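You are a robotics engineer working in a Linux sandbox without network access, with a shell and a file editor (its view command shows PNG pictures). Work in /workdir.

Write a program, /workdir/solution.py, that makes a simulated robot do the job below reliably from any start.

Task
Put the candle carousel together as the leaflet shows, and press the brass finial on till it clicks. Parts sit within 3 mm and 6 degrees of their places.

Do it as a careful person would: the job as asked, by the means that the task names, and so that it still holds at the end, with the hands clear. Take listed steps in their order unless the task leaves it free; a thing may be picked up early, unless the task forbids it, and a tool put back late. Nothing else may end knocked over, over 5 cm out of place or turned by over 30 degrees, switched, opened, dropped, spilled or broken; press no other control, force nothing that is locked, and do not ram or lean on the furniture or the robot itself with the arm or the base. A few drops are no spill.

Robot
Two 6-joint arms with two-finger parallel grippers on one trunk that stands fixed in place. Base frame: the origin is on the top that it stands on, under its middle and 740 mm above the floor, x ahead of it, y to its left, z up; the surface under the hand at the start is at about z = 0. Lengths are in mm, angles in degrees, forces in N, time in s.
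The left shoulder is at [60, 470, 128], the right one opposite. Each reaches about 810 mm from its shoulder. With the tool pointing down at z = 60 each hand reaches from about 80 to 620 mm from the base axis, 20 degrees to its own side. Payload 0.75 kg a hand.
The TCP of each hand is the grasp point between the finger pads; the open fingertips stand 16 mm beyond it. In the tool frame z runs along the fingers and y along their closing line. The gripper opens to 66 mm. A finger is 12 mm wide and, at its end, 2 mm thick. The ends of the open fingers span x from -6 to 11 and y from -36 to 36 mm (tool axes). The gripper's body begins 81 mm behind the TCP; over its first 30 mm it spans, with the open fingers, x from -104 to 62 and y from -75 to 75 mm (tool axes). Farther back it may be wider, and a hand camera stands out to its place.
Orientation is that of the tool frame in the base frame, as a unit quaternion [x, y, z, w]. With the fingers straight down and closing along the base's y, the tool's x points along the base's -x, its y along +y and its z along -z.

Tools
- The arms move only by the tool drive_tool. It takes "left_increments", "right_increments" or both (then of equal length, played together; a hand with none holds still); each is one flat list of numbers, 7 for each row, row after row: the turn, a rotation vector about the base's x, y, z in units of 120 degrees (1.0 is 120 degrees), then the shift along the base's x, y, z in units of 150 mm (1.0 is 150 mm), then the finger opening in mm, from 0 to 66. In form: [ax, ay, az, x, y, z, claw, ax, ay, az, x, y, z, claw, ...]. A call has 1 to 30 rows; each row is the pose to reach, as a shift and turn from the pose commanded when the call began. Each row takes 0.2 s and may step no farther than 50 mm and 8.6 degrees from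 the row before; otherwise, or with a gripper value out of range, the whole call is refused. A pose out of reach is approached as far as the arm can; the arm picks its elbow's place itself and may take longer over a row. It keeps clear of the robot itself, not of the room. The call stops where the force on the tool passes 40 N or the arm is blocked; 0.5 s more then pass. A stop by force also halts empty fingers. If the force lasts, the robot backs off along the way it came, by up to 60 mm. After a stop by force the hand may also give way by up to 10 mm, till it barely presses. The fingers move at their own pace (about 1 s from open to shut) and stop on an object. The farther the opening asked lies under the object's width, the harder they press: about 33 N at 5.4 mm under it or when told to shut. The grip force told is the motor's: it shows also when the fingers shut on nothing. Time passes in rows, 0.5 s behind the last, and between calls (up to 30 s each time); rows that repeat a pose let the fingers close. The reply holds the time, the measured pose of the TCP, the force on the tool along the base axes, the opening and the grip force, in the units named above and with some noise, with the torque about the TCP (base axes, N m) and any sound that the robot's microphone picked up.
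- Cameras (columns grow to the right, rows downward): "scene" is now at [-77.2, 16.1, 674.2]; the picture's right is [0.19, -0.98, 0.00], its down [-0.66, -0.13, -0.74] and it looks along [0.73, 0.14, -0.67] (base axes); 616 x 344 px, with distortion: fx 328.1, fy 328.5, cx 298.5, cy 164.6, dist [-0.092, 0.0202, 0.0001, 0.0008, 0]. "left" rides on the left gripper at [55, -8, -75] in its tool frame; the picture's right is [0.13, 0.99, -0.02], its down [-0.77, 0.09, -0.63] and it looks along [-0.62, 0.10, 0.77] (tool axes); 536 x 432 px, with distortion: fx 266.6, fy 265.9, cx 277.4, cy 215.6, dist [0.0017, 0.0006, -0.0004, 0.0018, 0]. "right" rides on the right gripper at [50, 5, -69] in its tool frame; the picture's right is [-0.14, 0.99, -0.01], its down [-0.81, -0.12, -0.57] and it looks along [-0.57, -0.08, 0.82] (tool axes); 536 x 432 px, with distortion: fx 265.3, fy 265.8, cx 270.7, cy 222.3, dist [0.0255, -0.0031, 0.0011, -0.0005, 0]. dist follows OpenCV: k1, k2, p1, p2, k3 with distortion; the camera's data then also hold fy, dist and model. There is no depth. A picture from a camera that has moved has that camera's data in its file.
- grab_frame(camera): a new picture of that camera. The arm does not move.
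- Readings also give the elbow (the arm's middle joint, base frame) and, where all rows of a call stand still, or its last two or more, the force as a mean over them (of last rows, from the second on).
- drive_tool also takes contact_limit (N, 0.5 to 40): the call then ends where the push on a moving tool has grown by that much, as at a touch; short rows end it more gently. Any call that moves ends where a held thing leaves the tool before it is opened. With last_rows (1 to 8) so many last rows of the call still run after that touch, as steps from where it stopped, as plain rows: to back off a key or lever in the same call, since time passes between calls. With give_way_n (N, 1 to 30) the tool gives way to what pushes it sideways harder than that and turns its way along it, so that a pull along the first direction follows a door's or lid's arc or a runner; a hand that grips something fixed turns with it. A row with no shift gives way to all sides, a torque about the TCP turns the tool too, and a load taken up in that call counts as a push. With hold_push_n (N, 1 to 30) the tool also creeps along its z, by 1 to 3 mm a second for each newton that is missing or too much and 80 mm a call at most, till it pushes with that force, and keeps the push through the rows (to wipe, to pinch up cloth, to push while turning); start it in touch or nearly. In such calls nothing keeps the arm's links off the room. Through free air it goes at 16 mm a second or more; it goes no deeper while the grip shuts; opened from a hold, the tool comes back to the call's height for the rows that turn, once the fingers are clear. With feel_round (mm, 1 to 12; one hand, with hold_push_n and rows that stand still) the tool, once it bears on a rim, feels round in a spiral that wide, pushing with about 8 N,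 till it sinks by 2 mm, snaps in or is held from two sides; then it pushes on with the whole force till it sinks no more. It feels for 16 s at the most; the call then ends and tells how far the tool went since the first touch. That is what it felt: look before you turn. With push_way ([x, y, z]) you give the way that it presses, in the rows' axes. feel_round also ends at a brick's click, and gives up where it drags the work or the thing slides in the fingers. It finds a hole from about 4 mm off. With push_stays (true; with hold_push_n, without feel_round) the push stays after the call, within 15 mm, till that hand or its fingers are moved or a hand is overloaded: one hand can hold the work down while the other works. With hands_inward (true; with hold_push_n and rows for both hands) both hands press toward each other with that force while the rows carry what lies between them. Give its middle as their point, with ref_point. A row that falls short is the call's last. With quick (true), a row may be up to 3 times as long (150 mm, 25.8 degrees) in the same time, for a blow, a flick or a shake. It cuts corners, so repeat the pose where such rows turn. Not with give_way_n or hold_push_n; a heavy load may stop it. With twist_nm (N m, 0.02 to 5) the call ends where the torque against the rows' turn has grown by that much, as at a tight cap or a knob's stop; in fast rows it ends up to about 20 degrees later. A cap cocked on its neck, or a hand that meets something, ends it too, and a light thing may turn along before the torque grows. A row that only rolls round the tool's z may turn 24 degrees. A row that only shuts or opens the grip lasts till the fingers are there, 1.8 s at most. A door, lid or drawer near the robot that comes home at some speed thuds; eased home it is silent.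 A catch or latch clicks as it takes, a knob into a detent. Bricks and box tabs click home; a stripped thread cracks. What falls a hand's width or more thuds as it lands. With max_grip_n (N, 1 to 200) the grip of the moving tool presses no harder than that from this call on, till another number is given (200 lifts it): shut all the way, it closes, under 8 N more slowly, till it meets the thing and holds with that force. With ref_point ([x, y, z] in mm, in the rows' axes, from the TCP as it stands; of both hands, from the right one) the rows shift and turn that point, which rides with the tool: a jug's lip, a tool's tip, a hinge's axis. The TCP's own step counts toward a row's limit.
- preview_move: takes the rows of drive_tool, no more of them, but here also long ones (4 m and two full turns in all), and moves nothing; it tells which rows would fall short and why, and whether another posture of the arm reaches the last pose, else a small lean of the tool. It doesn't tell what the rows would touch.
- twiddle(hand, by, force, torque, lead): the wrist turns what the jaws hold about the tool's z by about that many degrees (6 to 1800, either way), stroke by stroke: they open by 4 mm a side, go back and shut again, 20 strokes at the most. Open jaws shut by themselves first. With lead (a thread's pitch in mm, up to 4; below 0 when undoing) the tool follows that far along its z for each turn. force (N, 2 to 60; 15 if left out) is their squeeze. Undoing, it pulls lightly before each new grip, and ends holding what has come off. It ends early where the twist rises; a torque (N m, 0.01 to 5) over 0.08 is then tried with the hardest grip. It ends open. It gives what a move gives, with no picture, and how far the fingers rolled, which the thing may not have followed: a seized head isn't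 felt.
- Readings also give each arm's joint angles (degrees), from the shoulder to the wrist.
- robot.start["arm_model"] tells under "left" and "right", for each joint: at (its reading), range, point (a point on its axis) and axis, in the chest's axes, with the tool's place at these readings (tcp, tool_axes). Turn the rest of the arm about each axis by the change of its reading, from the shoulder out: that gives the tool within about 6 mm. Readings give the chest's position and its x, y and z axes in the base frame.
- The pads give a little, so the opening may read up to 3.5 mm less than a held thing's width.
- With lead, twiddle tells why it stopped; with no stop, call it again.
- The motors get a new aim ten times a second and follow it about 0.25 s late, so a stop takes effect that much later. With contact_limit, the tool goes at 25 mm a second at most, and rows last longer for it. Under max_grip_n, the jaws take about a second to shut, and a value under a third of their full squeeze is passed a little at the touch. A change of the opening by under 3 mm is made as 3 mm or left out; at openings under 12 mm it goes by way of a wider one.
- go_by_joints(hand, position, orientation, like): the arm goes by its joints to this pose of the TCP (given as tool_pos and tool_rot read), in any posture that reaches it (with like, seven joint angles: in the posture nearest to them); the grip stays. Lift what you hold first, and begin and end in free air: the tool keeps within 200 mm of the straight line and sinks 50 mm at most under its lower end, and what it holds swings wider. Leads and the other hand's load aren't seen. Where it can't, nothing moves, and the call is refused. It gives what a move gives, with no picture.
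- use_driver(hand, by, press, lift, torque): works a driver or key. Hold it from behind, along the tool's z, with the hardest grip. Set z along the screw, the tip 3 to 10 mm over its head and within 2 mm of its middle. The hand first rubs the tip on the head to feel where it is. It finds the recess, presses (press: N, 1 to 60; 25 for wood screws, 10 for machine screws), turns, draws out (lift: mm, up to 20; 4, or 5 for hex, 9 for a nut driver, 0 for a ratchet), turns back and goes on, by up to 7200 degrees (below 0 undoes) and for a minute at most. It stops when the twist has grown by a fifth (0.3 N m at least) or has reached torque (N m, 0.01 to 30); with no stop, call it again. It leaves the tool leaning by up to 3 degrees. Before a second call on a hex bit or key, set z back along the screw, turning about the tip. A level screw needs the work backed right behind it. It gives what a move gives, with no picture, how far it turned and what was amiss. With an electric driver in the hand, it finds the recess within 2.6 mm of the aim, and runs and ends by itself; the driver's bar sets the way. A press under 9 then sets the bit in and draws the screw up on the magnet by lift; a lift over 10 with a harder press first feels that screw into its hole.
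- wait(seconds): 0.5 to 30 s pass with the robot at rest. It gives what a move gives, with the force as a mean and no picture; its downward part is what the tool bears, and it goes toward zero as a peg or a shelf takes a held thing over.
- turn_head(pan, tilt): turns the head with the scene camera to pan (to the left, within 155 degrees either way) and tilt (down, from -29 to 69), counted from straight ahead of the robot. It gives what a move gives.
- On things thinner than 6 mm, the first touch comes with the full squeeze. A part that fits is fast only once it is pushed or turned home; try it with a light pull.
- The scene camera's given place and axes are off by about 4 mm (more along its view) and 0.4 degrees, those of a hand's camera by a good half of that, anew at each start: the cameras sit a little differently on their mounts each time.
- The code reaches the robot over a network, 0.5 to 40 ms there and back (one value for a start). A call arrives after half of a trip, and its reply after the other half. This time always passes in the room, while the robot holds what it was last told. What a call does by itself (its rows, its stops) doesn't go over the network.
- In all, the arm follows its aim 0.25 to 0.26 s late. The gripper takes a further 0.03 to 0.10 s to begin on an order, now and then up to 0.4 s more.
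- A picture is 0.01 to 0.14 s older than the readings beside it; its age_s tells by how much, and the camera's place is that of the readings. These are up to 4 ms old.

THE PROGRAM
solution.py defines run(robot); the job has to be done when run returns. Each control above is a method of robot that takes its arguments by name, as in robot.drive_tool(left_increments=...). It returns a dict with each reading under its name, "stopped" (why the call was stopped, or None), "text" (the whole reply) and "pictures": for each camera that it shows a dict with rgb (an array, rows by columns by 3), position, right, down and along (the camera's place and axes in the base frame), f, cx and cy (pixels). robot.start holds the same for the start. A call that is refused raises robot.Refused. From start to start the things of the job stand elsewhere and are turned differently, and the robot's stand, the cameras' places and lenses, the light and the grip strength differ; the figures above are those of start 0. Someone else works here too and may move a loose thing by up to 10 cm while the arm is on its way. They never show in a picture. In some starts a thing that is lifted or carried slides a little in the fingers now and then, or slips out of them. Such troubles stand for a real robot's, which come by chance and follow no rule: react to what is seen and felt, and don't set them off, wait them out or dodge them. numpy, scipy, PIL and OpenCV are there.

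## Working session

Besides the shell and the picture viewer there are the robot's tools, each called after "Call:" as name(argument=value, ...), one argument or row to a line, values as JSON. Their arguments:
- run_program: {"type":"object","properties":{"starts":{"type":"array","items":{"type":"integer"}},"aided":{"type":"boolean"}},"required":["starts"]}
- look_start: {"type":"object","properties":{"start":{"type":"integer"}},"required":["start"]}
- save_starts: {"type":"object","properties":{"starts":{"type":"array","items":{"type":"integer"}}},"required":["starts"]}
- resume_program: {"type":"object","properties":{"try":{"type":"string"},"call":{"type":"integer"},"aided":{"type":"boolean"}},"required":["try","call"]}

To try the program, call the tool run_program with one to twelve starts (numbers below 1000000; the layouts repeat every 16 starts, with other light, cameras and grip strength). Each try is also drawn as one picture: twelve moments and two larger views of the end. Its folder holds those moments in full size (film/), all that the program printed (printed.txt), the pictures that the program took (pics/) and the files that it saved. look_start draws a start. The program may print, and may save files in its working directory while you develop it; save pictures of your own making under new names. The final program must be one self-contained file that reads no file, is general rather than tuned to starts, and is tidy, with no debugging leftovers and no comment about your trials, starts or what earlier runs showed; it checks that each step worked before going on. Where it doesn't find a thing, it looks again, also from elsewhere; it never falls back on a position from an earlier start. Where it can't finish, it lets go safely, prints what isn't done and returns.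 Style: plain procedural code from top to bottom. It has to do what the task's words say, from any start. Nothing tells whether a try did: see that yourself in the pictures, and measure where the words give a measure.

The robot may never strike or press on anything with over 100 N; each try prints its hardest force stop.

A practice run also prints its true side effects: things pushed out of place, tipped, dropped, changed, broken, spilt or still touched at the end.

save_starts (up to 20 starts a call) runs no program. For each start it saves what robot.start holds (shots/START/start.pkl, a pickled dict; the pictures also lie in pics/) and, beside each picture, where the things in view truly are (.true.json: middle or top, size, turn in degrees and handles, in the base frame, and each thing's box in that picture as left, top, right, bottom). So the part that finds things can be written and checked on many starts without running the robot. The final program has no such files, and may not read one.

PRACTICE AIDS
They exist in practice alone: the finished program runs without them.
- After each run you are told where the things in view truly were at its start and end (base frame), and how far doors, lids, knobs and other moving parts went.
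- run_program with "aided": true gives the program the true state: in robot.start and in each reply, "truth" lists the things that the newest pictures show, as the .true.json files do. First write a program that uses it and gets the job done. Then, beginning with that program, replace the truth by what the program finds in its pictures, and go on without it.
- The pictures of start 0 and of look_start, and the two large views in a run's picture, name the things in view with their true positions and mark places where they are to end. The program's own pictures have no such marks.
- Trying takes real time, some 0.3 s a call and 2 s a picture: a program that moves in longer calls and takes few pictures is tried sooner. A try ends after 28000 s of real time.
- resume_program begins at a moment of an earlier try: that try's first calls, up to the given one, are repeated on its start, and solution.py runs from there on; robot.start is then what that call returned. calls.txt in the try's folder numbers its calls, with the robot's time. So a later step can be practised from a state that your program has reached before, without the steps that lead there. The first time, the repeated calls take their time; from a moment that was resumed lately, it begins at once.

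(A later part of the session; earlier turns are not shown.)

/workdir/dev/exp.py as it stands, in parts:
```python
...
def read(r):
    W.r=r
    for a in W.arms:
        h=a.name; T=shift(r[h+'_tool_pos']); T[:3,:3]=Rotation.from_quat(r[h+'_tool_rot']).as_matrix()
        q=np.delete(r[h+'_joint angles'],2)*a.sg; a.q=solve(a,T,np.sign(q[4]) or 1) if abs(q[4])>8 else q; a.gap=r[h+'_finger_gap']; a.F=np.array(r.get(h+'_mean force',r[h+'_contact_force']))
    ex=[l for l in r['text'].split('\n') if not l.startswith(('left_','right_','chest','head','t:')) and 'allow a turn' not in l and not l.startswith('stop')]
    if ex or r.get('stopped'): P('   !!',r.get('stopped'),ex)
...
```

Call:
run_program(
  starts=[161,162,166,167,169,173,174,175],
)

```text
start 161: the program ran to its end; ended at 1651 s after 1153 calls; force stops 0; side effects: none; picture: runs/033_start161/film.png
truly, at the start (base frame, mm): carousel base middle [453.0, 30.0, 15.0], turned 81.0 degrees; turned pillar middle [344.0, -333.0, 69.0], turned 83.0 degrees; little candle middle [411.0, -341.0, 38.0], turned 83.0 degrees; turned pillar middle [351.0, -270.0, 69.0], turned 83.0 degrees; little candle middle [419.0, -279.0, 38.0], turned 83.0 degrees; turned pillar middle [359.0, -208.0, 69.0], turned 83.0 degrees; little candle middle [426.0, -216.0, 38.0], turned 83.0 degrees; turned pillar middle [367.0, -146.0, 69.0], turned 140.0 degrees; little candle middle [410.0, -165.0, 38.0], turned -119.0 degrees; spindle turntable middle [543.0, -334.0, 80.0], turned 83.0 degrees; top cross middle [560.0, -199.0, 15.0], turned 83.0 degrees; little fir tree middle [646.0, 407.0, 37.0], turned -32.0 degrees; toadstool middle [524.0, 482.0, 20.0], turned -12.0 degrees; vane hub middle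 [416.0, 503.0, 1.0], turned 15.0 degrees; carousel vane middle [460.0, 183.0, 22.0], turned -177.0 degrees; carousel vane middle [471.0, 268.0, 22.0], turned -178.0 degrees
truly, at the end (base frame, mm): carousel base middle [419.0, 18.0, 15.0], turned -23.0 degrees; turned pillar middle [483.0, 45.0, 72.0], turned -107.0 degrees; turned pillar middle [355.0, -8.0, 72.0], turned -119.0 degrees; little candle middle [385.0, -64.0, 57.0], turned -47.0 degrees; turned pillar middle [392.0, 83.0, 72.0], turned -147.0 degrees; little candle middle [336.0, 53.0, 56.0], turned 18.0 degrees; turned pillar middle [445.0, -46.0, 72.0], turned 7.0 degrees; little candle middle [454.0, 101.0, 56.0], turned 117.0 degrees; spindle turntable middle [419.0, 18.0, 99.0], turned 125.0 degrees; top cross middle [419.0, 19.0, 131.0], turned 67.0 degrees; little fir tree middle [438.0, -8.0, 58.0], turned 136.0 degrees; toadstool middle [401.0, 45.0, 49.0], turned 115.0 degrees; vane hub middle [419.0, 18.0, 158.0], turned 121.0 degrees; carousel vane middle [350.0, 17.0, 167.0], turned -179.0 degrees; carousel vane middle [453.0, 78.0, 167.0], turned 61.0 degrees; carousel vane middle [488.0, 19.0, 167.0], turned 1.0 degrees
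The carousel is complete, with the finial pressed home.

start 162: the program ran to its end; ended at 1663 s after 1144 calls; force stops 0; side effects: none; picture: runs/033_start162/film.png
truly, at the start (base frame, mm): carousel base middle [466.0, -62.0, 11.0], turned 91.0 degrees; turned pillar middle [423.0, -436.0, 61.0], turned 87.0 degrees; little candle middle [485.0, -440.0, 32.0], turned 87.0 degrees; turned pillar middle [426.0, -379.0, 61.0], turned 87.0 degrees; little candle middle [488.0, -382.0, 32.0], turned 87.0 degrees; turned pillar middle [429.0, -321.0, 61.0], turned 87.0 degrees; little candle middle [491.0, -325.0, 32.0], turned 87.0 degrees; turned pillar middle [432.0, -264.0, 61.0], turned 87.0 degrees; little candle middle [494.0, -267.0, 32.0], turned 87.0 degrees; spindle turntable middle [606.0, -425.0, 71.0], turned 87.0 degrees; top cross middle [612.0, -301.0, 11.0], turned 87.0 degrees; little fir tree middle [441.0, 321.0, 31.0], turned 137.0 degrees; toadstool middle [392.0, 372.0, 15.0], turned 65.0 degrees; vane hub middle [659.0, 416.0, -2.0], turned -111.0 degrees; carousel vane middle [494.0, 115.0, 17.0], turned -179.0 degrees; carousel vane middle [492.0, 175.0, 17.0], turned -179.0 degrees
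truly, at the end (base frame, mm): carousel base middle [449.0, -38.0, 11.0], turned -19.0 degrees; turned pillar middle [392.0, -66.0, 63.0], turned 31.0 degrees; turned pillar middle [421.0, 19.0, 63.0], turned -84.0 degrees; little candle middle [476.0, 40.0, 49.0], turned 108.0 degrees; turned pillar middle [478.0, -95.0, 63.0], turned 75.0 degrees; little candle middle [423.0, -116.0, 49.0], turned -111.0 degrees; turned pillar middle [507.0, -10.0, 63.0], turned -95.0 degrees; little candle middle [371.0, -12.0, 50.0], turned 45.0 degrees; spindle turntable middle [449.0, -38.0, 88.0], turned 111.0 degrees; top cross middle [450.0, -38.0, 118.0], turned 161.0 degrees; little fir tree middle [460.0, -66.0, 50.0], turned 55.0 degrees; toadstool middle [439.0, -10.0, 42.0], turned 96.0 degrees; vane hub middle [449.0, -38.0, 142.0], turned -53.0 degrees; carousel vane middle [512.0, -30.0, 151.0], turned 7.0 degrees; carousel vane middle [386.0, -45.0, 151.0], turned -173.0 degrees; carousel vane middle [424.0, -96.0, 151.0], turned -113.0 degrees
The carousel is complete, with the finial pressed home.

start 166: the program ran to its end; ended at 1658 s after 1132 calls; force stops 0; side effects: none; picture: runs/033_start166/film.png
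truly, at the start (base frame, mm): carousel base middle [466.0, -40.0, 15.0], turned 91.0 degrees; turned pillar middle [414.0, -400.0, 67.0], turned 94.0 degrees; little candle middle [478.0, -396.0, 37.0], turned 94.0 degrees; turned pillar middle [410.0, -341.0, 67.0], turned 94.0 degrees; little candle middle [474.0, -336.0, 37.0], turned 94.0 degrees; turned pillar middle [406.0, -281.0, 67.0], turned 94.0 degrees; little candle middle [470.0, -276.0, 37.0], turned 94.0 degrees; turned pillar middle [401.0, -221.0, 67.0], turned -70.0 degrees; little candle middle [466.0, -217.0, 37.0], turned -145.0 degrees; spindle turntable middle [601.0, -366.0, 77.0], turned 94.0 degrees; top cross middle [592.0, -236.0, 15.0], turned 94.0 degrees; toadstool middle [440.0, 428.0, 20.0], turned -71.0 degrees; vane hub middle [532.0, 427.0, 1.0], turned -162.0 degrees; carousel vane middle [463.0, 142.0, 22.0], turned -7.0 degrees; carousel vane middle [424.0, 216.0, 22.0], turned -176.0 degrees; carousel vane middle [420.0, 277.0, 22.0], turned -176.0 degrees
truly, at the end (base frame, mm): carousel base middle [422.0, -5.0, 15.0], turned -29.0 degrees; turned pillar middle [485.0, 13.0, 70.0], turned -130.0 degrees; little candle middle [497.0, -47.0, 55.0], turned 66.0 degrees; turned pillar middle [358.0, -23.0, 70.0], turned -107.0 degrees; little candle middle [380.0, -80.0, 55.0], turned 112.0 degrees; turned pillar middle [404.0, 59.0, 70.0], turned -85.0 degrees; little candle middle [463.0, 70.0, 55.0], turned -36.0 degrees; turned pillar middle [440.0, -68.0, 70.0], turned 131.0 degrees; little candle middle [347.0, 37.0, 55.0], turned 158.0 degrees; spindle turntable middle [422.0, -5.0, 95.0], turned 99.0 degrees; top cross middle [421.0, -5.0, 126.0], turned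 151.0 degrees; little fir tree middle [427.0, -35.0, 56.0], turned -151.0 degrees; toadstool middle [417.0, 26.0, 48.0], turned 44.0 degrees; vane hub middle [422.0, -5.0, 152.0], turned -178.0 degrees; carousel vane middle [356.0, -6.0, 160.0], turned -178.0 degrees; carousel vane middle [453.0, 53.0, 160.0], turned 62.0 degrees
The carousel is complete, with the finial pressed home.

start 167: the program ran to its end; ended at 1878 s after 1316 calls; force stops 0; side effects: none; picture: runs/033_start167/film.png
truly, at the start (base frame, mm): carousel base middle [475.0, 95.0, 15.0], turned 85.0 degrees; turned pillar middle [391.0, -282.0, 65.0], turned 92.0 degrees; little candle middle [455.0, -279.0, 36.0], turned 92.0 degrees; turned pillar middle [389.0, -224.0, 65.0], turned 92.0 degrees; little candle middle [452.0, -221.0, 36.0], turned 92.0 degrees; turned pillar middle [387.0, -165.0, 65.0], turned 92.0 degrees; little candle middle [450.0, -163.0, 36.0], turned 92.0 degrees; turned pillar middle [384.0, -107.0, 65.0], turned 92.0 degrees; little candle middle [427.0, -94.0, 36.0], turned 45.0 degrees; spindle turntable middle [575.0, -253.0, 75.0], turned 92.0 degrees; top cross middle [570.0, -126.0, 15.0], turned 92.0 degrees; little fir tree middle [320.0, 450.0, 36.0], turned -95.0 degrees; toadstool middle [440.0, 452.0, 27.0], turned -45.0 degrees; vane hub middle [421.0, 568.0, 2.0], turned 46.0 degrees; carousel vane middle [411.0, 266.0, 22.0], turned -172.0 degrees; carousel vane middle [403.0, 326.0, 22.0], turned -172.0 degrees
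truly, at the end (base frame, mm): carousel base middle [395.0, 54.0, 15.0], turned -33.0 degrees; turned pillar middle [458.0, 67.0, 68.0], turned -105.0 degrees; little candle middle [465.0, 8.0, 54.0], turned 59.0 degrees; turned pillar middle [382.0, 118.0, 68.0], turned -136.0 degrees; little candle middle [441.0, 124.0, 54.0], turned -23.0 degrees; turned pillar middle [408.0, -9.0, 68.0], turned -71.0 degrees; little candle middle [349.0, -16.0, 54.0], turned 102.0 degrees; turned pillar middle [332.0, 41.0, 68.0], turned 85.0 degrees; little candle middle [325.0, 101.0, 54.0], turned -65.0 degrees; spindle turntable middle [395.0, 54.0, 93.0], turned 99.0 degrees; top cross middle [394.0, 55.0, 123.0], turned 56.0 degrees; little fir tree middle [400.0, 25.0, 55.0], turned 151.0 degrees; toadstool middle [391.0, 84.0, 47.0], turned -43.0 degrees; vane hub middle [395.0, 54.0, 148.0], turned -53.0 degrees; carousel vane middle [459.0, 62.0, 157.0], turned 7.0 degrees; carousel vane middle [434.0, 3.0, 157.0], turned -53.0 degrees
The carousel is complete, with the finial pressed home.

start 169: the program ran to its end; ended at 1588 s after 1096 calls; force stops 0; side effects: none; picture: runs/033_start169/film.png
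truly, at the start (base frame, mm): carousel base middle [391.0, 91.0, 15.0], turned 93.0 degrees; turned pillar middle [375.0, -296.0, 65.0], turned 91.0 degrees; little candle middle [438.0, -294.0, 36.0], turned 91.0 degrees; turned pillar middle [374.0, -237.0, 65.0], turned 91.0 degrees; little candle middle [437.0, -236.0, 36.0], turned 91.0 degrees; turned pillar middle [372.0, -178.0, 65.0], turned 91.0 degrees; little candle middle [436.0, -177.0, 36.0], turned 91.0 degrees; turned pillar middle [371.0, -120.0, 65.0], turned 91.0 degrees; little candle middle [435.0, -118.0, 36.0], turned 89.0 degrees; spindle turntable middle [560.0, -270.0, 75.0], turned 91.0 degrees; top cross middle [557.0, -143.0, 15.0], turned 91.0 degrees; little fir tree middle [506.0, 532.0, 27.0], turned 176.0 degrees; toadstool middle [550.0, 539.0, 19.0], turned -165.0 degrees; vane hub middle [277.0, 522.0, 1.0], turned -21.0 degrees; carousel vane middle [373.0, 260.0, 21.0], turned -177.0 degrees; carousel vane middle [370.0, 320.0, 21.0], turned -177.0 degrees
truly, at the end (base frame, mm): carousel base middle [386.0, 44.0, 15.0], turned 147.0 degrees; turned pillar middle [373.0, 108.0, 68.0], turned -128.0 degrees; little candle middle [432.0, 114.0, 53.0], turned -82.0 degrees; turned pillar middle [399.0, -20.0, 68.0], turned -96.0 degrees; little candle middle [340.0, -26.0, 53.0], turned 133.0 degrees; turned pillar middle [449.0, 57.0, 68.0], turned -99.0 degrees; little candle middle [316.0, 90.0, 53.0], turned 37.0 degrees; turned pillar middle [322.0, 31.0, 68.0], turned -98.0 degrees; little candle middle [456.0, -2.0, 53.0], turned 178.0 degrees; spindle turntable middle [386.0, 44.0, 93.0], turned 93.0 degrees; top cross middle [386.0, 44.0, 123.0], turned 57.0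 degrees; little fir tree middle [387.0, 14.0, 55.0], turned -84.0 degrees; toadstool middle [385.0, 74.0, 46.0], turned 70.0 degrees; vane hub middle [386.0, 44.0, 148.0], turned -60.0 degrees; carousel vane middle [418.0, 100.0, 157.0], turned 60.0 degrees; carousel vane middle [419.0, -12.0, 157.0], turned -60.0 degrees
The carousel is complete, with the finial pressed home.

start 173: the program ran to its end; ended at 1666 s after 1102 calls; force stops 0; side effects: none; picture: runs/033_start173/film.png
truly, at the start (base frame, mm): carousel base middle [467.0, -42.0, 16.0], turned 99.0 degrees; turned pillar middle [434.0, -395.0, 64.0], turned 89.0 degrees; little candle middle [496.0, -396.0, 36.0], turned 89.0 degrees; turned pillar middle [435.0, -338.0, 64.0], turned 89.0 degrees; little candle middle [496.0, -339.0, 36.0], turned 89.0 degrees; turned pillar middle [435.0, -282.0, 64.0], turned 89.0 degrees; little candle middle [497.0, -282.0, 36.0], turned 89.0 degrees; turned pillar middle [456.0, -212.0, 63.0], turned 127.0 degrees; spindle turntable middle [614.0, -376.0, 74.0], turned 89.0 degrees; top cross middle [616.0, -253.0, 16.0], turned 89.0 degrees; little fir tree middle [650.0, 412.0, 28.0], turned 77.0 degrees; toadstool middle [601.0, 455.0, 20.0], turned -70.0 degrees; vane hub middle [509.0, 448.0, 2.0], turned 25.0 degrees; carousel vane middle [456.0, 159.0, 22.0], turned -15.0 degrees; carousel vane middle [453.0, 218.0, 22.0], turned -177.0 degrees; carousel vane middle [450.0, 277.0, 22.0], turned -177.0 degrees
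truly, at the end (base frame, mm): carousel base middle [444.0, 0.0, 16.0], turned -165.0 degrees; turned pillar middle [476.0, 55.0, 67.0], turned -118.0 degrees; little candle middle [365.0, -21.0, 53.0], turned 96.0 degrees; turned pillar middle [498.0, -31.0, 67.0], turned 137.0 degrees; little candle middle [464.0, -78.0, 53.0], turned -167.0 degrees; turned pillar middle [390.0, 32.0, 67.0], turned -78.0 degrees; little candle middle [423.0, 79.0, 53.0], turned -30.0 degrees; turned pillar middle [412.0, -54.0, 67.0], turned -45.0 degrees; little candle middle [522.0, 21.0, 53.0], turned -48.0 degrees; spindle turntable middle [444.0, 0.0, 91.0], turned 134.0 degrees; top cross middle [444.0, 0.0, 121.0], turned 104.0 degrees; little fir tree middle [423.0, 21.0, 54.0], turned 26.0 degrees; toadstool middle [464.0, -21.0, 46.0], turned 31.0 degrees; vane hub middle [444.0, 0.0, 145.0], turned -18.0 degrees; carousel vane middle [431.0, 61.0, 153.0], turned 102.0 degrees; carousel vane middle [457.0, -61.0, 153.0], turned -78.0 degrees
Looking again, as the pillar is not where it was.
The carousel is complete, with the finial pressed home.

start 174: the program ran to its end; ended at 1960 s after 1295 calls; force stops 0; side effects: none; picture: runs/033_start174/film.png
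truly, at the start (base frame, mm): carousel base middle [429.0, 7.0, 16.0], turned 95.0 degrees; turned pillar middle [422.0, -358.0, 66.0], turned 94.0 degrees; little candle middle [485.0, -354.0, 37.0], turned 94.0 degrees; turned pillar middle [418.0, -300.0, 66.0], turned 94.0 degrees; little candle middle [481.0, -296.0, 37.0], turned 94.0 degrees; turned pillar middle [414.0, -241.0, 66.0], turned 94.0 degrees; little candle middle [477.0, -237.0, 37.0], turned 94.0 degrees; turned pillar middle [410.0, -183.0, 66.0], turned -15.0 degrees; little candle middle [451.0, -183.0, 37.0], turned -152.0 degrees; spindle turntable middle [605.0, -325.0, 76.0], turned 94.0 degrees; top cross middle [597.0, -198.0, 16.0], turned 94.0 degrees; little fir tree middle [563.0, 472.0, 28.0], turned 18.0 degrees; toadstool middle [392.0, 372.0, 18.0], turned -75.0 degrees; vane hub middle [319.0, 457.0, 2.0], turned -171.0 degrees; carousel vane middle [428.0, 192.0, 22.0], turned -172.0 degrees; carousel vane middle [420.0, 252.0, 22.0], turned -172.0 degrees
truly, at the end (base frame, mm): carousel base middle [421.0, -5.0, 16.0], turned -23.0 degrees; turned pillar middle [362.0, -29.0, 69.0], turned -88.0 degrees; little candle middle [498.0, -38.0, 54.0], turned 67.0 degrees; turned pillar middle [481.0, 19.0, 69.0], turned -115.0 degrees; little candle middle [454.0, 72.0, 54.0], turned -15.0 degrees; turned pillar middle [397.0, 55.0, 69.0], turned -65.0 degrees; little candle middle [389.0, -82.0, 54.0], turned 90.0 degrees; turned pillar middle [445.0, -65.0, 69.0], turned 174.0 degrees; little candle middle [344.0, 27.0, 54.0], turned 146.0 degrees; spindle turntable middle [421.0, -5.0, 94.0], turned 104.0 degrees; top cross middle [422.0, -5.0, 124.0], turned 157.0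 degrees; little fir tree middle [414.0, 25.0, 56.0], turned -88.0 degrees; toadstool middle [429.0, -34.0, 48.0], turned 40.0 degrees; vane hub middle [421.0, -5.0, 149.0], turned -59.0 degrees; carousel vane middle [486.0, -4.0, 158.0], turned 1.0 degrees; carousel vane middle [453.0, 52.0, 158.0], turned 61.0 degrees
Looking again, as the vane is not where it was.
Looking again, as the vane is not where it was put.
Looking again, as the vane is not where it was put.
Looking again, as the vane is not where it was put.
Looking again, as the vane is not where it was put.
The carousel is complete, with the finial pressed home.

start 175: the program ran to its end; ended at 1703 s after 1181 calls; force stops 0; side effects: none; picture: runs/033_start175/film.png
truly, at the start (base frame, mm): carousel base middle [462.0, -2.0, 16.0], turned 106.0 degrees; turned pillar middle [346.0, -344.0, 64.0], turned 86.0 degrees; little candle middle [406.0, -349.0, 36.0], turned 86.0 degrees; turned pillar middle [350.0, -289.0, 64.0], turned 86.0 degrees; little candle middle [410.0, -293.0, 36.0], turned 86.0 degrees; turned pillar middle [354.0, -234.0, 64.0], turned 86.0 degrees; little candle middle [414.0, -238.0, 36.0], turned 86.0 degrees; turned pillar middle [358.0, -178.0, 64.0], turned -28.0 degrees; little candle middle [400.0, -185.0, 36.0], turned -45.0 degrees; spindle turntable middle [523.0, -337.0, 73.0], turned 86.0 degrees; top cross middle [532.0, -217.0, 16.0], turned 86.0 degrees; little fir tree middle [440.0, 455.0, 28.0], turned 107.0 degrees; toadstool middle [383.0, 467.0, 20.0], turned 73.0 degrees; vane hub middle [511.0, 470.0, 3.0], turned -85.0 degrees; carousel vane middle [453.0, 205.0, 22.0], turned -179.0 degrees; carousel vane middle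 [452.0, 262.0, 22.0], turned -179.0 degrees
truly, at the end (base frame, mm): carousel base middle [414.0, 6.0, 16.0], turned -147.0 degrees; turned pillar middle [354.0, 19.0, 66.0], turned 177.0 degrees; little candle middle [481.0, 50.0, 53.0], turned 120.0 degrees; turned pillar middle [474.0, -7.0, 66.0], turned -23.0 degrees; little candle middle [348.0, -37.0, 53.0], turned 12.0 degrees; turned pillar middle [401.0, -54.0, 66.0], turned -54.0 degrees; little candle middle [371.0, 72.0, 53.0], turned 130.0 degrees; turned pillar middle [427.0, 67.0, 66.0], turned -155.0 degrees; spindle turntable middle [414.0, 6.0, 90.0], turned -35.0 degrees; top cross middle [414.0, 6.0, 119.0], turned 33.0 degrees; little fir tree middle [391.0, 22.0, 54.0], turned -136.0 degrees; toadstool middle [438.0, -10.0, 46.0], turned -80.0 degrees; vane hub middle [414.0, 6.0, 143.0], turned 62.0 degrees; carousel vane middle [385.0, -48.0, 151.0], turned -118.0 degrees; carousel vane middle [353.0, 5.0, 151.0], turned -178.0 degrees; carousel vane middle [444.0, 60.0, 150.0], turned 62.0 degrees
Starting over, as the base is not where it was seen.
The carousel is complete, with the finial pressed home.
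```

```bash
cd /workdir; for d in runs/033_*; do echo $d $(grep -c "text" $d/log.txt) $(grep "text" $d/log.txt | tr -s ' ' | cut -c1-70 | head -5 | tr '\n' ' '); done; python3 - <<'E'
import glob,re,numpy as np
E=[np.array(re.findall(r'\[([^\]]*)\]',l)[0].split(),float) for f in glob.glob('runs/033_*/log.txt') for l in open(f) if ' rows ' in l]
print(len(E),np.abs(E).mean(0).round(2),np.abs(E).max(0))
E
grep -n "PICK vane\|PLACE vane\|TROUBLE\|PLACED vane" runs/033_start174/log.txt | tr -s ' ' | cut -d: -f2- | cut -c1-150
```

```text
runs/033_start161 1 #1131 text ['heard: snap']
runs/033_start162 1 #1125 text ['heard: snap']
runs/033_start166 1 #1112 text ['heard: snap']
runs/033_start167 1 #1295 text ['heard: snap']
runs/033_start169 1 #1075 text ['heard: snap']
runs/033_start173 1 #1082 text ['heard: snap']
runs/033_start174 1 #1274 text ['heard: snap']
runs/033_start175 1 #1160 text ['heard: snap']
329 [0.09 0.19 0.31 0.17 0.22 0.21] [0.47 1.2  2.1  1.53 0.93 1.56]
#742 PICK vane left [641. 188. 8.] 5.09 [-31. 53. 49. 12. 54. 72.] tilt 56.86 [15.43 -0.55 7.31] 29.15 6.82 32.00
#748 TROUBLE the vane is not where it was
#761 PICK vane left [599. 111. 7.] 11.49 [-25. 58. 49. -49. 59. 93.] tilt 106.45 [37.02 3.03 3.62] 37.15 7.05 32.00
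#772 PLACE vane table [439. 441. 67.] 33.40 [ -20. 13. 148. -49. -55. -114.] 19.65 32.00
#781 TROUBLE the vane is not where it was put
#825 PICK vane left [461. 264. 21.] 0.90 [-33. 17. 106. 10. 47. -48.] tilt 12.00 [27.39 0. 6.36] 37.15 12.22 31.90
#836 PLACE vane hub [404. 11. 158.] 0.05 [-56. 33. 53. 6. 83. -21.] 16.83 32.00
#863 PLACED vane True
#878 PICK vane left [470. 204. 21.] 0.91 [-39. 24. 95. 10. 53. -53.] tilt 12.00 [27.37 -0. 6.35] 37.14 11.88 31.92
#889 PLACE vane hub [409. 15. 159.] 0.06 [-53. 32. 55. 1. 81. 5.] 14.98 32.00
#922 PLACED vane True
#937 PICK vane left [592. 345. 21.] 0.88 [-16. 32. 82. 6. 55. -28.] tilt 12.00 [27.35 -0. 6.35] 37.13 12.08 32.00
#947 PLACE vane hub [409. 15. 159.] 0.04 [-53. 31. 56. 2. 81. 5.] 15.34 31.70
#971 PLACED vane True
#986 PICK vane left [601. 285. 21.] 0.93 [-22. 37. 72. 6. 60. -34.] tilt 12.00 [27.33 0. 6.35] 37.13 12.12 32.00
#997 PLACE vane hub [411. 15. 160.] 0.09 [-52. 35. 49. 0. 87. 9.] 15.00 32.00
#1035 PLACED vane True
#1048 PICK vane left [452. 324. 21.] 0.91 [-26. 12. 115. 9. 44. -40.] tilt 12.00 [27.31 -0. 6.34] 37.12 12.31 32.00
#1061 PLACE vane hub [410. 15. 160.] 0.19 [-52. 37. 46. -1. 90. 9.] 14.80 32.00
#1087 PLACED vane True
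#1101 PICK vane left [442. 373. 11.] 6.92 [ -9. 18. 107. 1. 55. -99.] tilt 95.84 [40.96 2.66 6.07] 37.11 7.86 32.00
#1112 PLACE vane table [419. 483. 45.] 32.63 [ 27. 38. 93. -50. 91. 23.] 20.49 32.00
#1119 TROUBLE the vane is not where it was put
#1133 PICK vane left [416. 453. 8.] 11.05 [ -1. 18. 109. -2. 51. -3.] tilt 166.85 [36.74 0.8 3.39] 23.11 4.65 32.00
#1144 PLACE vane table [437. 502. 51.] 104.54 [ 34. 26. 117. -56. 80. -101.] 23.92 32.00
#1152 TROUBLE the vane is not where it was put
#1164 PICK vane left [440. 506. 8.] 11.98 [ 4. 13. 118. 1. 48. -6.] tilt 166.61 [28.51 0.88 2.89] 29.11 7.94 32.00
#1175 PLACE vane table [428. 465. 87.] 99.63 [ 29. 38. 104. -60. 102. 118.] 22.52 32.00
#1183 TROUBLE the vane is not where it was put
#1195 PICK vane left [403. 577. 8.] 11.69 [ -8. 26. 112. 45. 73. -99.] tilt 30.00 [13.65 -0. 6.34] 23.11 4.84 32.00
#1208 PLACE vane hub [410. 15. 160.] 1.37 [-52. 22. 74. -2. 57. 8.] 11.47 32.00
#1233 PLACED vane True
```

View /workdir/runs/033_start174/film.png

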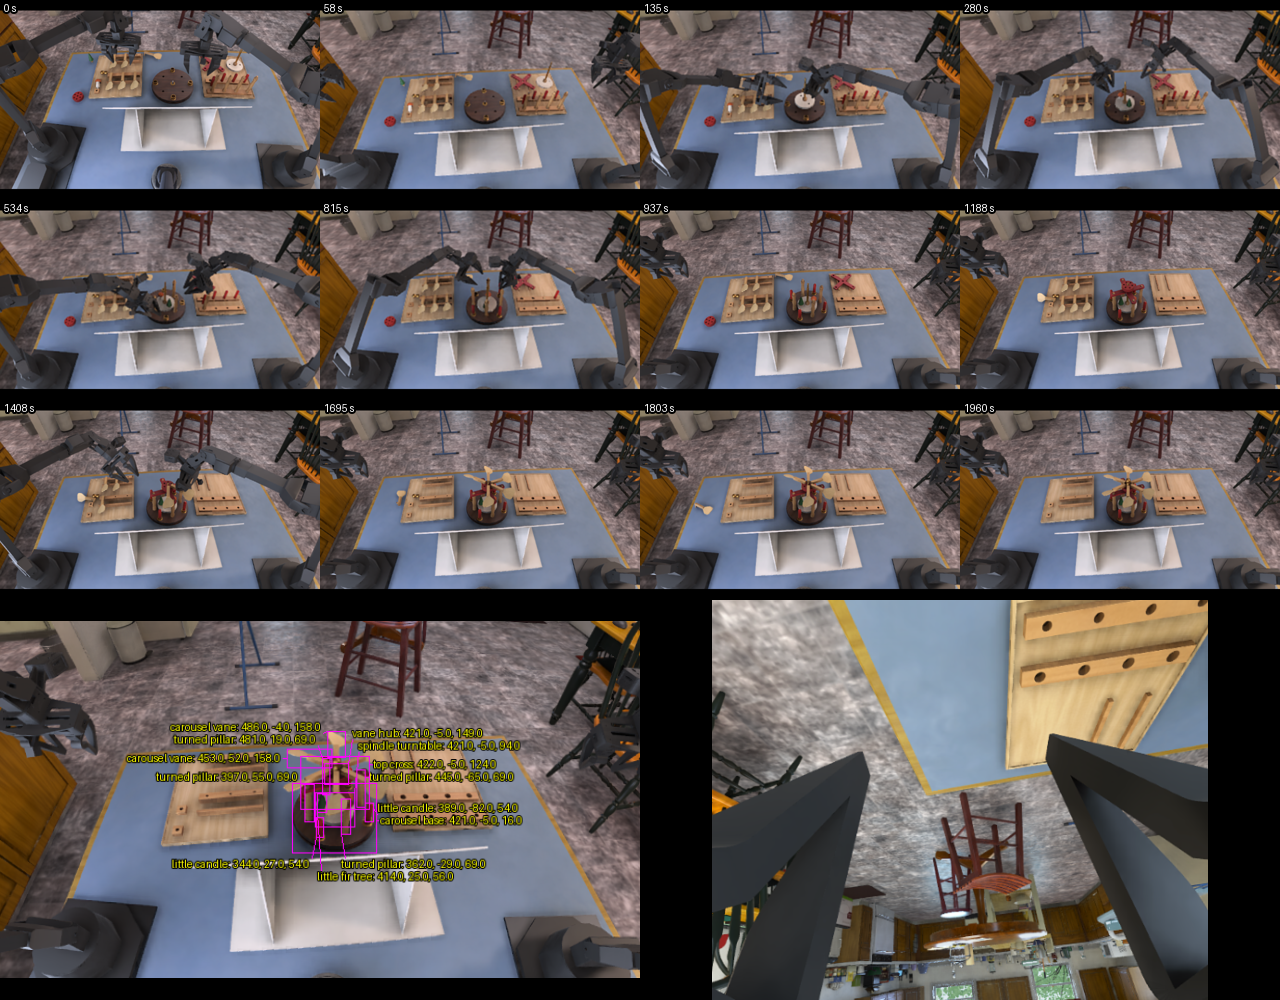

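```bash
cd /workdir && bash dev/mk.sh final && grep -n "note(\|snapshot(\|dump(\|FIRST\|DEV\|pickle\|open(" solution.py | grep -v "first_open\|open_hand"; python3 -m pyflakes solution.py 2>&1 | head; awk '{ if (length($0)>135) print FILENAME": "FNR": "length($0) }' solution.py | head; cat dev/src/80_looking.py | grep -v '# DEV$'
```

```text
2276 solution.py
python3.13: No module named pyflakes
# ---------------------------------------------------------------- looking

def take_view(world, arm):
    """A new picture from a hand's camera, or from the head's if no arm is given."""
    camera = arm.name if arm else "scene"
    view = new_view(world, world.robot.grab_frame(camera=camera)["pictures"][camera], arm)
    if arm and arm.gap > 65 and not arm.fingers.known:
        arm.fingers.known = track(world, arm.fingers, [view], 0.5)
    return view


def track(world, thing, views, least=0.33):
    """Refines a thing's pose from the views, if it shows in them about where it is thought to be."""
    match = fit_either_way(world, thing, views)
    found = match.quality * match.count / (match.count + 8) > least
    if found:
        adopt(world, match)
    return found


def viewpoint(world, room, arm, points, wants, distance, liking, screen=None):
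    """The posture from which an arm's camera sees most of what is wanted, and how well it sees each point.

    liking rates places for the camera; the screen is more balls that will be in the way."""
    random, count = world.random, 5000
    targets = points[random.choice(len(points), count, p=wants / wants.sum())]
    tools = pointing(heading(targets - SHOULDERS[arm.name]) + random.uniform(-70, 70, count),
                     random.uniform(-10, 75, count), random.normal(0, 60, count))
    sights = unit(random.uniform((-0.4, -0.4, 1), (0.4, 0.3, 1), (count, 3))) * random.uniform(1, 1.6, (count, 1)) * distance
    tools[:, :3, 3] = targets - (tools @ arm.camera.pose @ shift(sights))[:, :3, 3]
    joints = joints_for(arm, tools, 1)
    joints = np.vstack([posture(arm), joints[(leeway(joints) > 6) & (tools[:, 2, 3] > room.floor + ROOMY + 10)]])
    cameras = tool_at(arm, joints) @ arm.camera.pose
    local = apply(inverse(cameras), points)
    pixels = project(arm.lens, local)
    seen = read_at(clear_of(arm.lens, carried(inverse(arm.camera.pose), bulk_of(arm, visible_hand))), pixels)
    seen *= in_picture(arm.lens, pixels) * np.minimum(1, distance / norm(local, axis=2)) ** 3
    likes = liking(cameras[:, :3, 3]) * (1 - abs(joints - joints[0]).max(1) / 900) * np.where(np.arange(len(joints)), 1, 1.15)
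    batches = np.array_split(np.argsort(-likes * (seen @ wants)), len(joints) // 200 + 1)
    best = Record(merit=0)
    for i in islice((i for batch in batches for i in batch[clearance(room, arm, joints[batch], bulk_of(arm)) >= ROOMY - 1]), 40):
        eye = cameras[i, :3, 3]
        if likes[i] * seen[i] @ wants > best.merit:
            seen[i] *= ~behind_things(world, eye, points + 3 * unit(eye - points), [a.load for a in world.arms])
            if screen is not None:
                seen[i] *= ~behind_balls(screen - [*eye, 0], points - eye)
            best = max(best, Record(merit=likes[i] * seen[i] @ wants, joints=joints[i], seen=seen[i]), key=lambda view: view.merit)
    return best


def look_over(world, spots, wants, count, distance):
    """Pictures from the head and from so many places of the hands, which show the spots as much as each is wanted.

    The hands stay above the height of any part whose place isn't known."""
    for arm in world.arms:
        park(world, arm)
    views, eyes = [take_view(world, None)], [0 * Z]
    floor = max([0] + [part.shape.corners[:, 2].max() for part in world.parts if not part.known])

    def liking(places):
        return np.tanh(norm(places[:, None] - eyes, axis=2).min(1) / 110) * np.exp(-((places[:, 2] - 250) / 150) ** 2)

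    for _ in range(count):
        room, options = surroundings(world, floor=floor), []
        for arm in world.arms:
            room.company = [posture(partner(world, arm))]
            options.append(viewpoint(world, room, arm, spots, wants, max(distance, floor + 120), liking))
        best = int(options[1].merit > options[0].merit)
        if options[best].merit > 0:
            travel(world, world.arms[best], options[best].joints, floor)
            views.append(take_view(world, world.arms[best]))
            eyes.append(place_of(views[-1])[:3, 3])
            wants = wants * (1 - 0.75 * options[best].seen)
            for body in world.bodies[:3]:
                if body.known:
                    track(world, body, views[-1:], 0.38)
    return views


def calibrate(world):
    """Finds the furniture from the head, then learns each arm's errors from how its camera sees the base."""
    base = world.bodies[0]
    for arm in world.arms:
        park(world, arm)
    take_readings(world, world.robot.turn_head(pan=world.random.uniform(-3, 3), tilt=50))
    scene = take_view(world, None)
    if not all([find(world, name, [scene], 0.6) for name in ("base", "leaflet")]):
        raise Trouble("the base or the leaflet was not found")
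    find_table_edges(world, scene)
    for arm in world.arms:
        rim, eyes = apply(place_of(base), spokes(24) * 100 + Z * 30), [0 * Z]
        for _ in range(3):
            view = viewpoint(world, surroundings(world, floor=180), arm, rim, np.ones(len(rim)), 270, lambda places: np.tanh(
                norm(places[:, None] - eyes, axis=2).min(1) / 120))
            if not view.merit:
                raise Trouble("the base is out of sight")
            travel(world, arm, view.joints, 180)
            if not track(world, base, [take_view(world, arm)], 0.42):
                raise Trouble("the base is not where it was seen")
            eyes.append(place_of(arm.camera)[:3, 3])
        park(world, arm)
    if not track(world, base, [take_view(world, None)], 0.33):
        raise Trouble("the base has moved")


def still_there(world, body, views):
    """False only if the views show the thing's place well, and not the thing."""
    match = fit(world, body, best_views(world, body, views))
    if match.quality > 0.33:
        adopt(world, match)
    return match.count < 60 or match.quality > (0.36 if body.name == "base" else 0.16 if body.seat else 0.27)


def find_base_again(world, views):
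    """The base has been moved, with all that is on it."""
    base, riders = world.bodies[0], fitted(world)
    before = base.pose
    for body in (base, *riders):
        body.known = False
    found = find(world, "base", views, 0.8)
    quarters = round(heading((inverse(base.pose) @ before)[:3, 0]) / 90)
    put(world, base, world.table, base.pose @ turn(Z, 90 * quarters) if found else before, (3, 3, 0), (0, 0, 2))
    for body in (base, *riders):
        body.known = True
    if not (found and track(world, base, best_views(world, base, views))):
        raise Trouble("the base was not found")


def skew_in(seat, part):
    """How far a part is turned from the nearest way in which it fits its seat."""
    return wrap(heading((inverse(seat_pose(seat)) @ place_of(part))[:3, 0]), {"vane": 360, "cross": 90}.get(part.name, 1e-6))


def height_over(seat, part):
    return (inverse(seat_pose(seat)) @ place_of(part))[2, 3]


def centre_in(world, seat, part, height=0.0, doubt=0.3):
    """Takes a part to be on its seat's axis, but for the play that it has there; a vane hangs in its play."""
    yaw = heading((inverse(seat_pose(seat)) @ place_of(part))[:3, 0]) - skew_in(seat, part)
    lean = 2 if part.name in ("hub", "vane") else 1
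    put(world, part, seat.carrier, seat.pose @ shift(Z * height) @ turn(Z, yaw) @ turn(Y, 3 * (part.name == "vane")),
        (0.3, 0.3, doubt), (lean, lean, 3))


def settle(world, part, views, within):
    """Counts a part as fitted if it is so near to the bottom of a seat; a finial whose click wasn't heard must sit right down."""
    for seat in free_seats(world, part.name, HOMES):
        off = inverse(seat_pose(seat)) @ place_of(part)
        if ((seat.carrier.name == "base" or seat.carrier.seat) and norm(off[:3, 3]) < 6
                and angle(off[:3, 2], Z) < 9 and abs(skew_in(seat, part)) < 14):
            centre_in(world, seat, part, off[2, 3], 2)
            track(world, part, views, 0.25)
            if height_over(seat, part) < (0.6 if part.name == "finial" and not world.clicked else within):
                part.seat = seat


def examine(world, part, views):
    """Finds which way round a loose part is, and whether it is in its place after all."""
    if part.name in ("pillar", "cross", "hub") and place_of(part)[2, 2] < 0:
        turn_over(world, part)
    if part.name in ("spindle", "hub"):
        find_spin(world, part, views)
    settle(world, part, views, 2.2)


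def find_the_rest(world, views):
    """Searches the views for all that is missing, the clearest finds first."""
    for name in ("pillar tray", "vane tray"):
        find(world, name, views, 0.6)
    for least in (0.9, 0.85, 0.8):
        for name in ("spindle", "cross", "hub", "toadstool", "tree", "candle", "pillar", "vane", "finial"):
            find(world, name, views, least)
            for part in loose(world, name):
                examine(world, part, best_views(world, part, views))


def likely_places(world):
    """Where missing parts were last seen, or else the free seats in their racks."""
    return [place for part in world.parts if not part.known
            for place in part.haunts[-3:] or [seat_pose(seat)[:3, 3] for seat in free_seats(world, part.name, RACKS)]]


def survey(world, count, hints=()):
    """Looks the table over, above all round the hints; checks what is known, and searches for the rest, at last from near by."""
    spots = np.array(list(product(range(180, 800, 35), range(-600, 601, 35), [20.0])))
    spots[::3, 2] = 90
    ahead, aside, _ = apply(inverse(place_of(named(world, "leaflet")[0])), spots).T
    spots = spots[(room_on_table(world, spots) > 0) & ((ahead > 0) | (abs(aside) > 211))]
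    wants = np.where(spots[:, 0] > 330, 1, 0.3) + sum(8 * np.exp(-(norm(spots - hint, axis=1) / 130) ** 2) for hint in hints)
    tops = [middle_of(part) + Z * (np.ptp(part.shape.corners[:, 2]) / 2 + 3) for part in fitted(world)]
    unsettle(world)
    views = look_over(world, np.vstack([spots, *tops]), np.r_[wants, [15] * len(tops)], count, 280)
    if not still_there(world, world.bodies[0], views):
        find_base_again(world, views)
    track_rotors(world, views, 180)
    for body in world.bodies[1:]:
        locked = body.seat and body.name in LOCKED_BY and fitted(world, LOCKED_BY[body.name])
        if body.known and body.name != "leaflet" and body.parent.name != "hand" and not locked:
            if not still_there(world, body, views):
                forget(world, body)
            elif body.name in ("pillar", "candle"):
                body.seat = None  # they stay as high as they are left, so their height is measured anew below
    find_the_rest(world, views)
    for name, place in [(name, place) for name, _ in STEPS for place in world.hunches[name]][:6]:
        if not all(part.known for part in named(world, name)):
            find_the_rest(world, look_over(world, place + spokes(8) * 25 + Z * 10, np.ones(8), 3, 0))


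def unsettle(world):
    """Allows that the base has been pushed a little, and that the parts on it have moved within their play."""
    loosen(world, world.bodies[0], (1.5, 1.5, 0), (0, 0, 1))
    for part in fitted(world):
        centre_in(world, part.seat, part)


def find_spin(world, rotor, views, most=180):
    """Turns the base, the spindle or the hub to where the views show its holes and the parts that stand in them."""
    spins = wrap(np.arange(0, 2 * most, 2), 2 * most)
    riders = [part for part in fitted(world) if part.parent is rotor and part.seat.pose[:2, 3].any()]
    leftovers = [unexplained(world, view, [rotor, *riders]) for view in views]
    poses = place_of(rotor) @ turn(Z, spins)
    scores = sum((resemblance(part.shape, poses @ part.pose, leftovers, 3) for part in riders),
                 0.4 * np.maximum(0, hollowness(rotor.shape, poses, leftovers)) - abs(spins) / 1e4)
    if scores.max() > 1.3 * scores[0] + 0.05 + 0.01 * len(riders):
        spin = turn(Z, spins[scores.argmax()])
        rotor.pose = rotor.pose @ spin
        for hub in named(world, "hub"):
            if hub.parent is rotor:
                hub.pose = inverse(spin) @ hub.pose
        loosen(world, rotor, 0.3, (0, 0, 3))
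        track(world, rotor, views)


def track_rotors(world, views, most):
    """Follows turns of up to so many degrees of the base, and of the spindle and the hub with what rides on them."""
    find_spin(world, world.bodies[0], best_views(world, world.bodies[0], views), most)
    for rotor in fitted(world, "spindle", "hub"):
        track(world, rotor, best_views(world, rotor, views))
        dragged = rotor.name == "spindle" and fitted(world, "hub")
        find_spin(world, rotor, best_views(world, rotor, views), 180 if dragged else most)
        for part in fitted(world, "vane") if rotor.name == "hub" else fitted(world, "toadstool", "tree"):
            track(world, part, best_views(world, part, views))


def track_carousel(world, views):
    """Finds the base and what turns on it anew, after they may have been touched."""
    unsettle(world)
    if not still_there(world, world.bodies[0], views):
        raise Trouble("the base is not where it was")
    track_rotors(world, views, 30)


def track_load(world, arm, views):
    """Finds how the held part lies between the pads; it may have come square to them, swung about them, or slid."""
    part, held = arm.load, arm.load.pose
    sides = held[:3, FLAT_SIDES[part.name]].T if part.name in FLAT_SIDES else [unit(Y - held[:3, 2] * held[1, 2])]
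    squarings = [unit(np.cross(side, Y) * side[1]) * np.arccos(min(1, abs(side[1])))
                 for side in sides if abs(side[1]) > 0.4] or [0 * Z]

    def assume(pose, mm):
        put(world, part, arm.hand, pose)
        loosen(world, part, (mm, 1, mm), (1.5 + mm, 2 * mm, 1.5 + mm), place_of(arm.hand) @ shift(PAD))

    def trial(squaring, swing=0, slide=0 * Z, mm=5):
        pose = shift(PAD + slide) @ turn(Y, swing) @ twist([0, 0, 0, *squaring]) @ shift(-PAD) @ held
        skin = apply(pose, part.shape.skin) - PAD
        aside = norm(skin[:, ::2], axis=1)
        pinched = skin[aside < aside.min() + 4, 1]
        assume(shift(-Y * (pinched.min() + pinched.max()) / 2) @ pose, mm)
        match = fit(world, part, views)
        return Record(merit=match.quality * match.count / (match.count + 8) - 0.01 * mm - (abs(swing) + 2 * norm(slide)) / 1000,
                      pose=part.pose @ twist(match.gain[part.slot] @ match.errors) if match.count else held)

    trials = [trial(squaring * share, mm=mm) for squaring in squarings
              for share in np.linspace(0, 1, int(norm(squaring) / DEG / 8) + 1) for mm in (1.5, 5)]
    if max(each.merit for each in trials) < 0.8 * CLARITY[part.name]:
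        for squaring in squarings:
            trials += [trial(squaring, swing) for swing in range(-90, 91, 12)]
            trials += [trial(squaring, 0, mm * way) for mm in (8, 16, 26) for way in (X, -X, Z, -Z, -held[:3, 2])]
    assume(max(trials, key=lambda each: each.merit).pose, 1.5)
    if track(world, part, views, 0.36):
        return True
    assume(held, 2)
    return False


def watch(world, arm, postures, points, distance):
    """Brings the other hand's camera to where it sees the points from the side, clear of the arm's postures."""
    open_hand(world, partner(world, arm))
    room, tool = surroundings(world), tool_at(arm, postures[-1])
    room.company = [posture(arm), *postures]
    middle = points.mean(0)
    own = unit(middle - apply(tool, arm.camera.pose[:3, 3]))

    def liking(places):
        sights = unit(middle - places)
        return (0.2 + norm(np.cross(sights, own), axis=1)) * np.exp(-((sights[:, 2] + 0.55) / 0.6) ** 2)

    screen = carried(tool, visible_hand(arm.gap))
    for farther in (1, 1.35, 1.8):
        view = viewpoint(world, room, partner(world, arm), points, np.ones(len(points)), distance * farther, liking, screen)
        if view.merit > 0.04 * len(points):
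            break
    if not view.merit:
        raise Trouble("the other hand finds no place to watch from")
    travel(world, partner(world, arm), view.joints)
```

```bash
cd /workdir && python3 - <<'E'
import ast,collections,re
s=open('solution.py').read(); t=ast.parse(s)
names=collections.Counter(n.id for n in ast.walk(t) if isinstance(n,ast.Name) and isinstance(n.ctx,ast.Load))
for n in t.body:
    if isinstance(n,ast.FunctionDef):
        if not names[n.name]: print('unused fn',n.name)
        used={m.id for m in ast.walk(n) if isinstance(m,ast.Name) and isinstance(m.ctx,ast.Load)}
        st={m.id for m in ast.walk(n) if isinstance(m,ast.Name) and isinstance(m.ctx,ast.Store)}|{a.arg for a in n.args.args}
        if st-used-{'_'}: print(n.name,'unused',st-used-{'_'})
    elif isinstance(n,ast.Assign):
        for m in ast.walk(n):
            if isinstance(m,ast.Name) and isinstance(m.ctx,ast.Store) and not names[m.id]: print('unused',m.id)
    elif isinstance(n,(ast.Import,ast.ImportFrom)):
        for a in n.names:
            if not names[a.asname or a.name]: print('unused import',a.name)
import cv2,numpy as np
ims=[]
for k in (174,161,173,175):
    im=cv2.imread(f'runs/033_start{k}/film.png')
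    m=(im[600:,:640,0]>230)&(im[600:,:640,1]<60)&(im[600:,:640,2]>230); ys,xs=np.nonzero(m); cx,cy=int((xs.min()+xs.max())/2),600+int((ys.min()+ys.max())/2)
    ims.append(cv2.resize(im[cy-75:cy+75,cx-75:cx+75],None,fx=3.5,fy=3.5,interpolation=cv2.INTER_CUBIC))
cv2.imwrite('tmp/a.png',np.vstack([np.hstack(ims[:2]),np.hstack(ims[2:])]))
E
```

```text
line_up unused {'count'}
unused fn run
```

View /workdir/tmp/a.png

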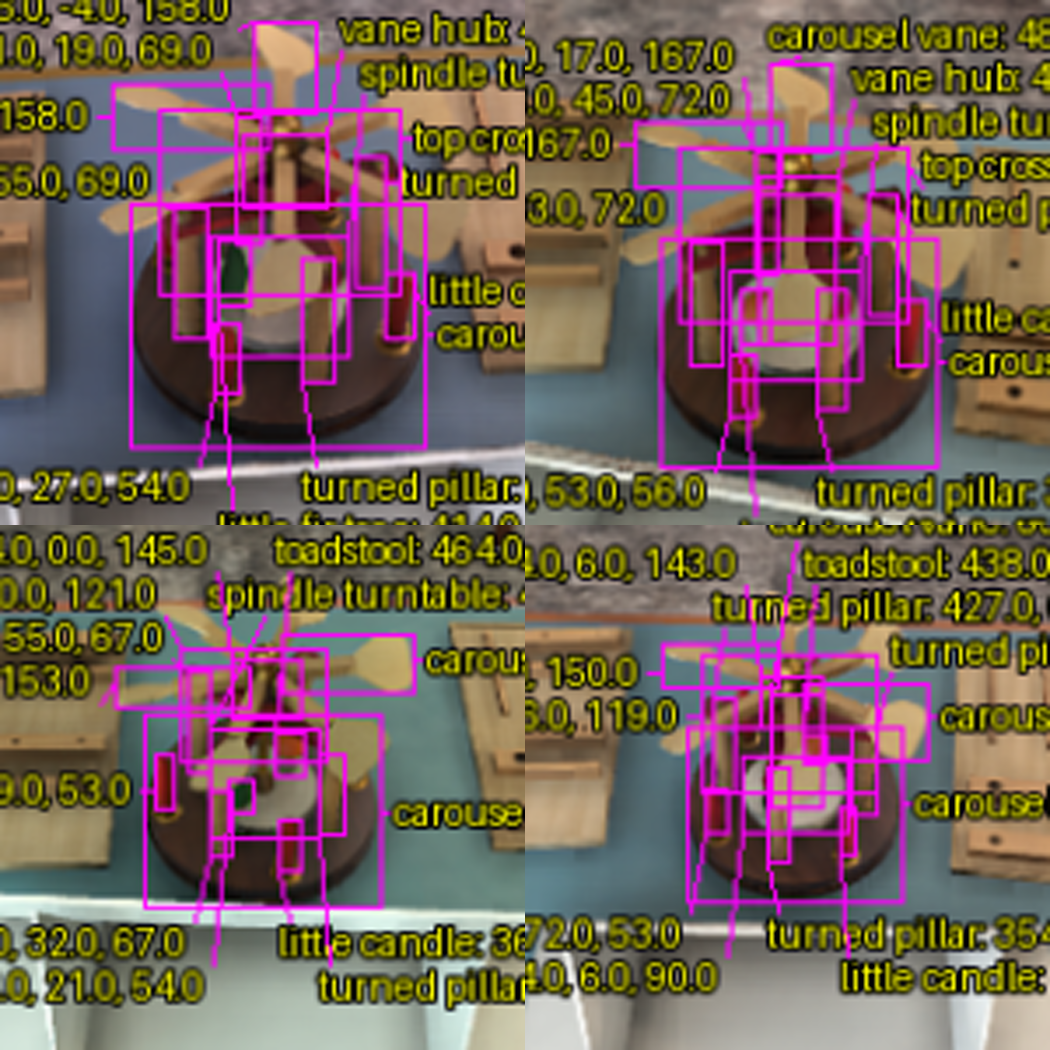

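```bash
cd /workdir && ls tmp/*leaf* tmp/*.png 2>/dev/null | head -30; ls runs | head -20 | tr '\n' ' '; grep -n -i "leaflet" dev/src/25_parts.py | head
```

```text
tmp/a.png
tmp/b.png
tmp/b1.png
tmp/c.png
tmp/e_leaf.py
002_start1 003_start0 004_start0 005_start0 007_start1 007_start2 007_start3 007_start4 007_start5 007_start6 007_start7 007_start8 008_start0 008_start10 008_start11 008_start12 008_start13 008_start14 008_start15 008_start9 79:def leaflet_shape():
97:SHAPES = {"base": base_shape, "pillar tray": pillar_tray_shape, "vane tray": vane_tray_shape, "leaflet": leaflet_shape,
101:FIXED_SIZE = ("leaflet", "fingers")
102:FURNITURE = ("base", "pillar tray", "vane tray", "leaflet")
```

```bash
cd /workdir && ls runs/004_start0/pics runs/003_start0/pics | grep png | tr '\n' ' '; python3 - <<'E'
import cv2,glob,numpy as np
fs=sorted(glob.glob('runs/004_start0/pics/*.png'))[:12]
ims=[cv2.putText(cv2.resize(cv2.imread(f),(200,160)),f[-13:-4],(2,14),0,.5,(0,0,255)) for f in fs]; ims+=[ims[0]*0]*(-len(ims)%6)
cv2.imwrite('tmp/a.png',np.vstack([np.hstack(ims[i:i+6]) for i in range(0,len(ims),6)]))
E
```

```text
000_left.png 000_right.png 000_scene.png 005_right.png 007_right.png 009_right.png 011_right.png 016_scene.png 000_left.png 000_right.png 000_scene.png 006_right.png 008_right.png 010_right.png 013_right.png 015_right.png 017_right.png 019_right.png 022_right.png 027_scene.png 
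```

View /workdir/tmp/a.png

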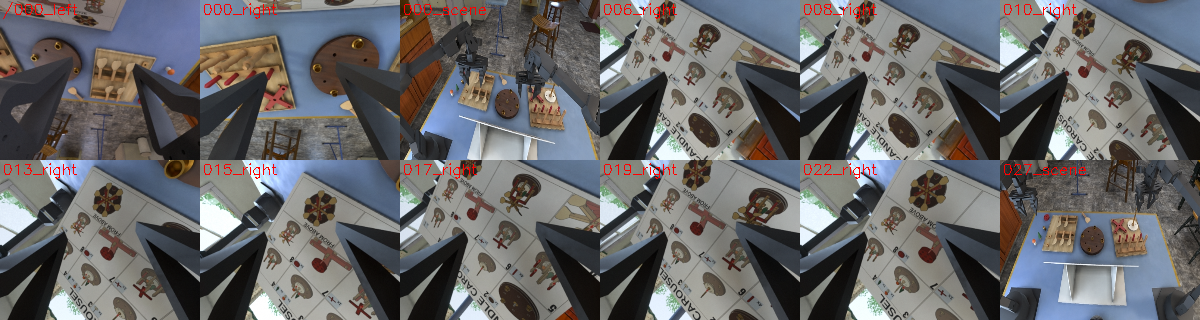

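```bash
cd /workdir && python3 - <<'E'
import cv2,numpy as np
out=[]
for n in ('006','013'):
    im=cv2.imread(f'runs/004_start0/pics/{n}_right.png'); M=cv2.getRotationMatrix2D((300,170),140,1.7); M[:,2]+=(50,190)
    out.append(cv2.convertScaleAbs(cv2.warpAffine(im,M,(720,720),flags=cv2.INTER_CUBIC),alpha=1.4))
cv2.imwrite('tmp/a.png',np.hstack(out))
E
```

```text
(no output)
```

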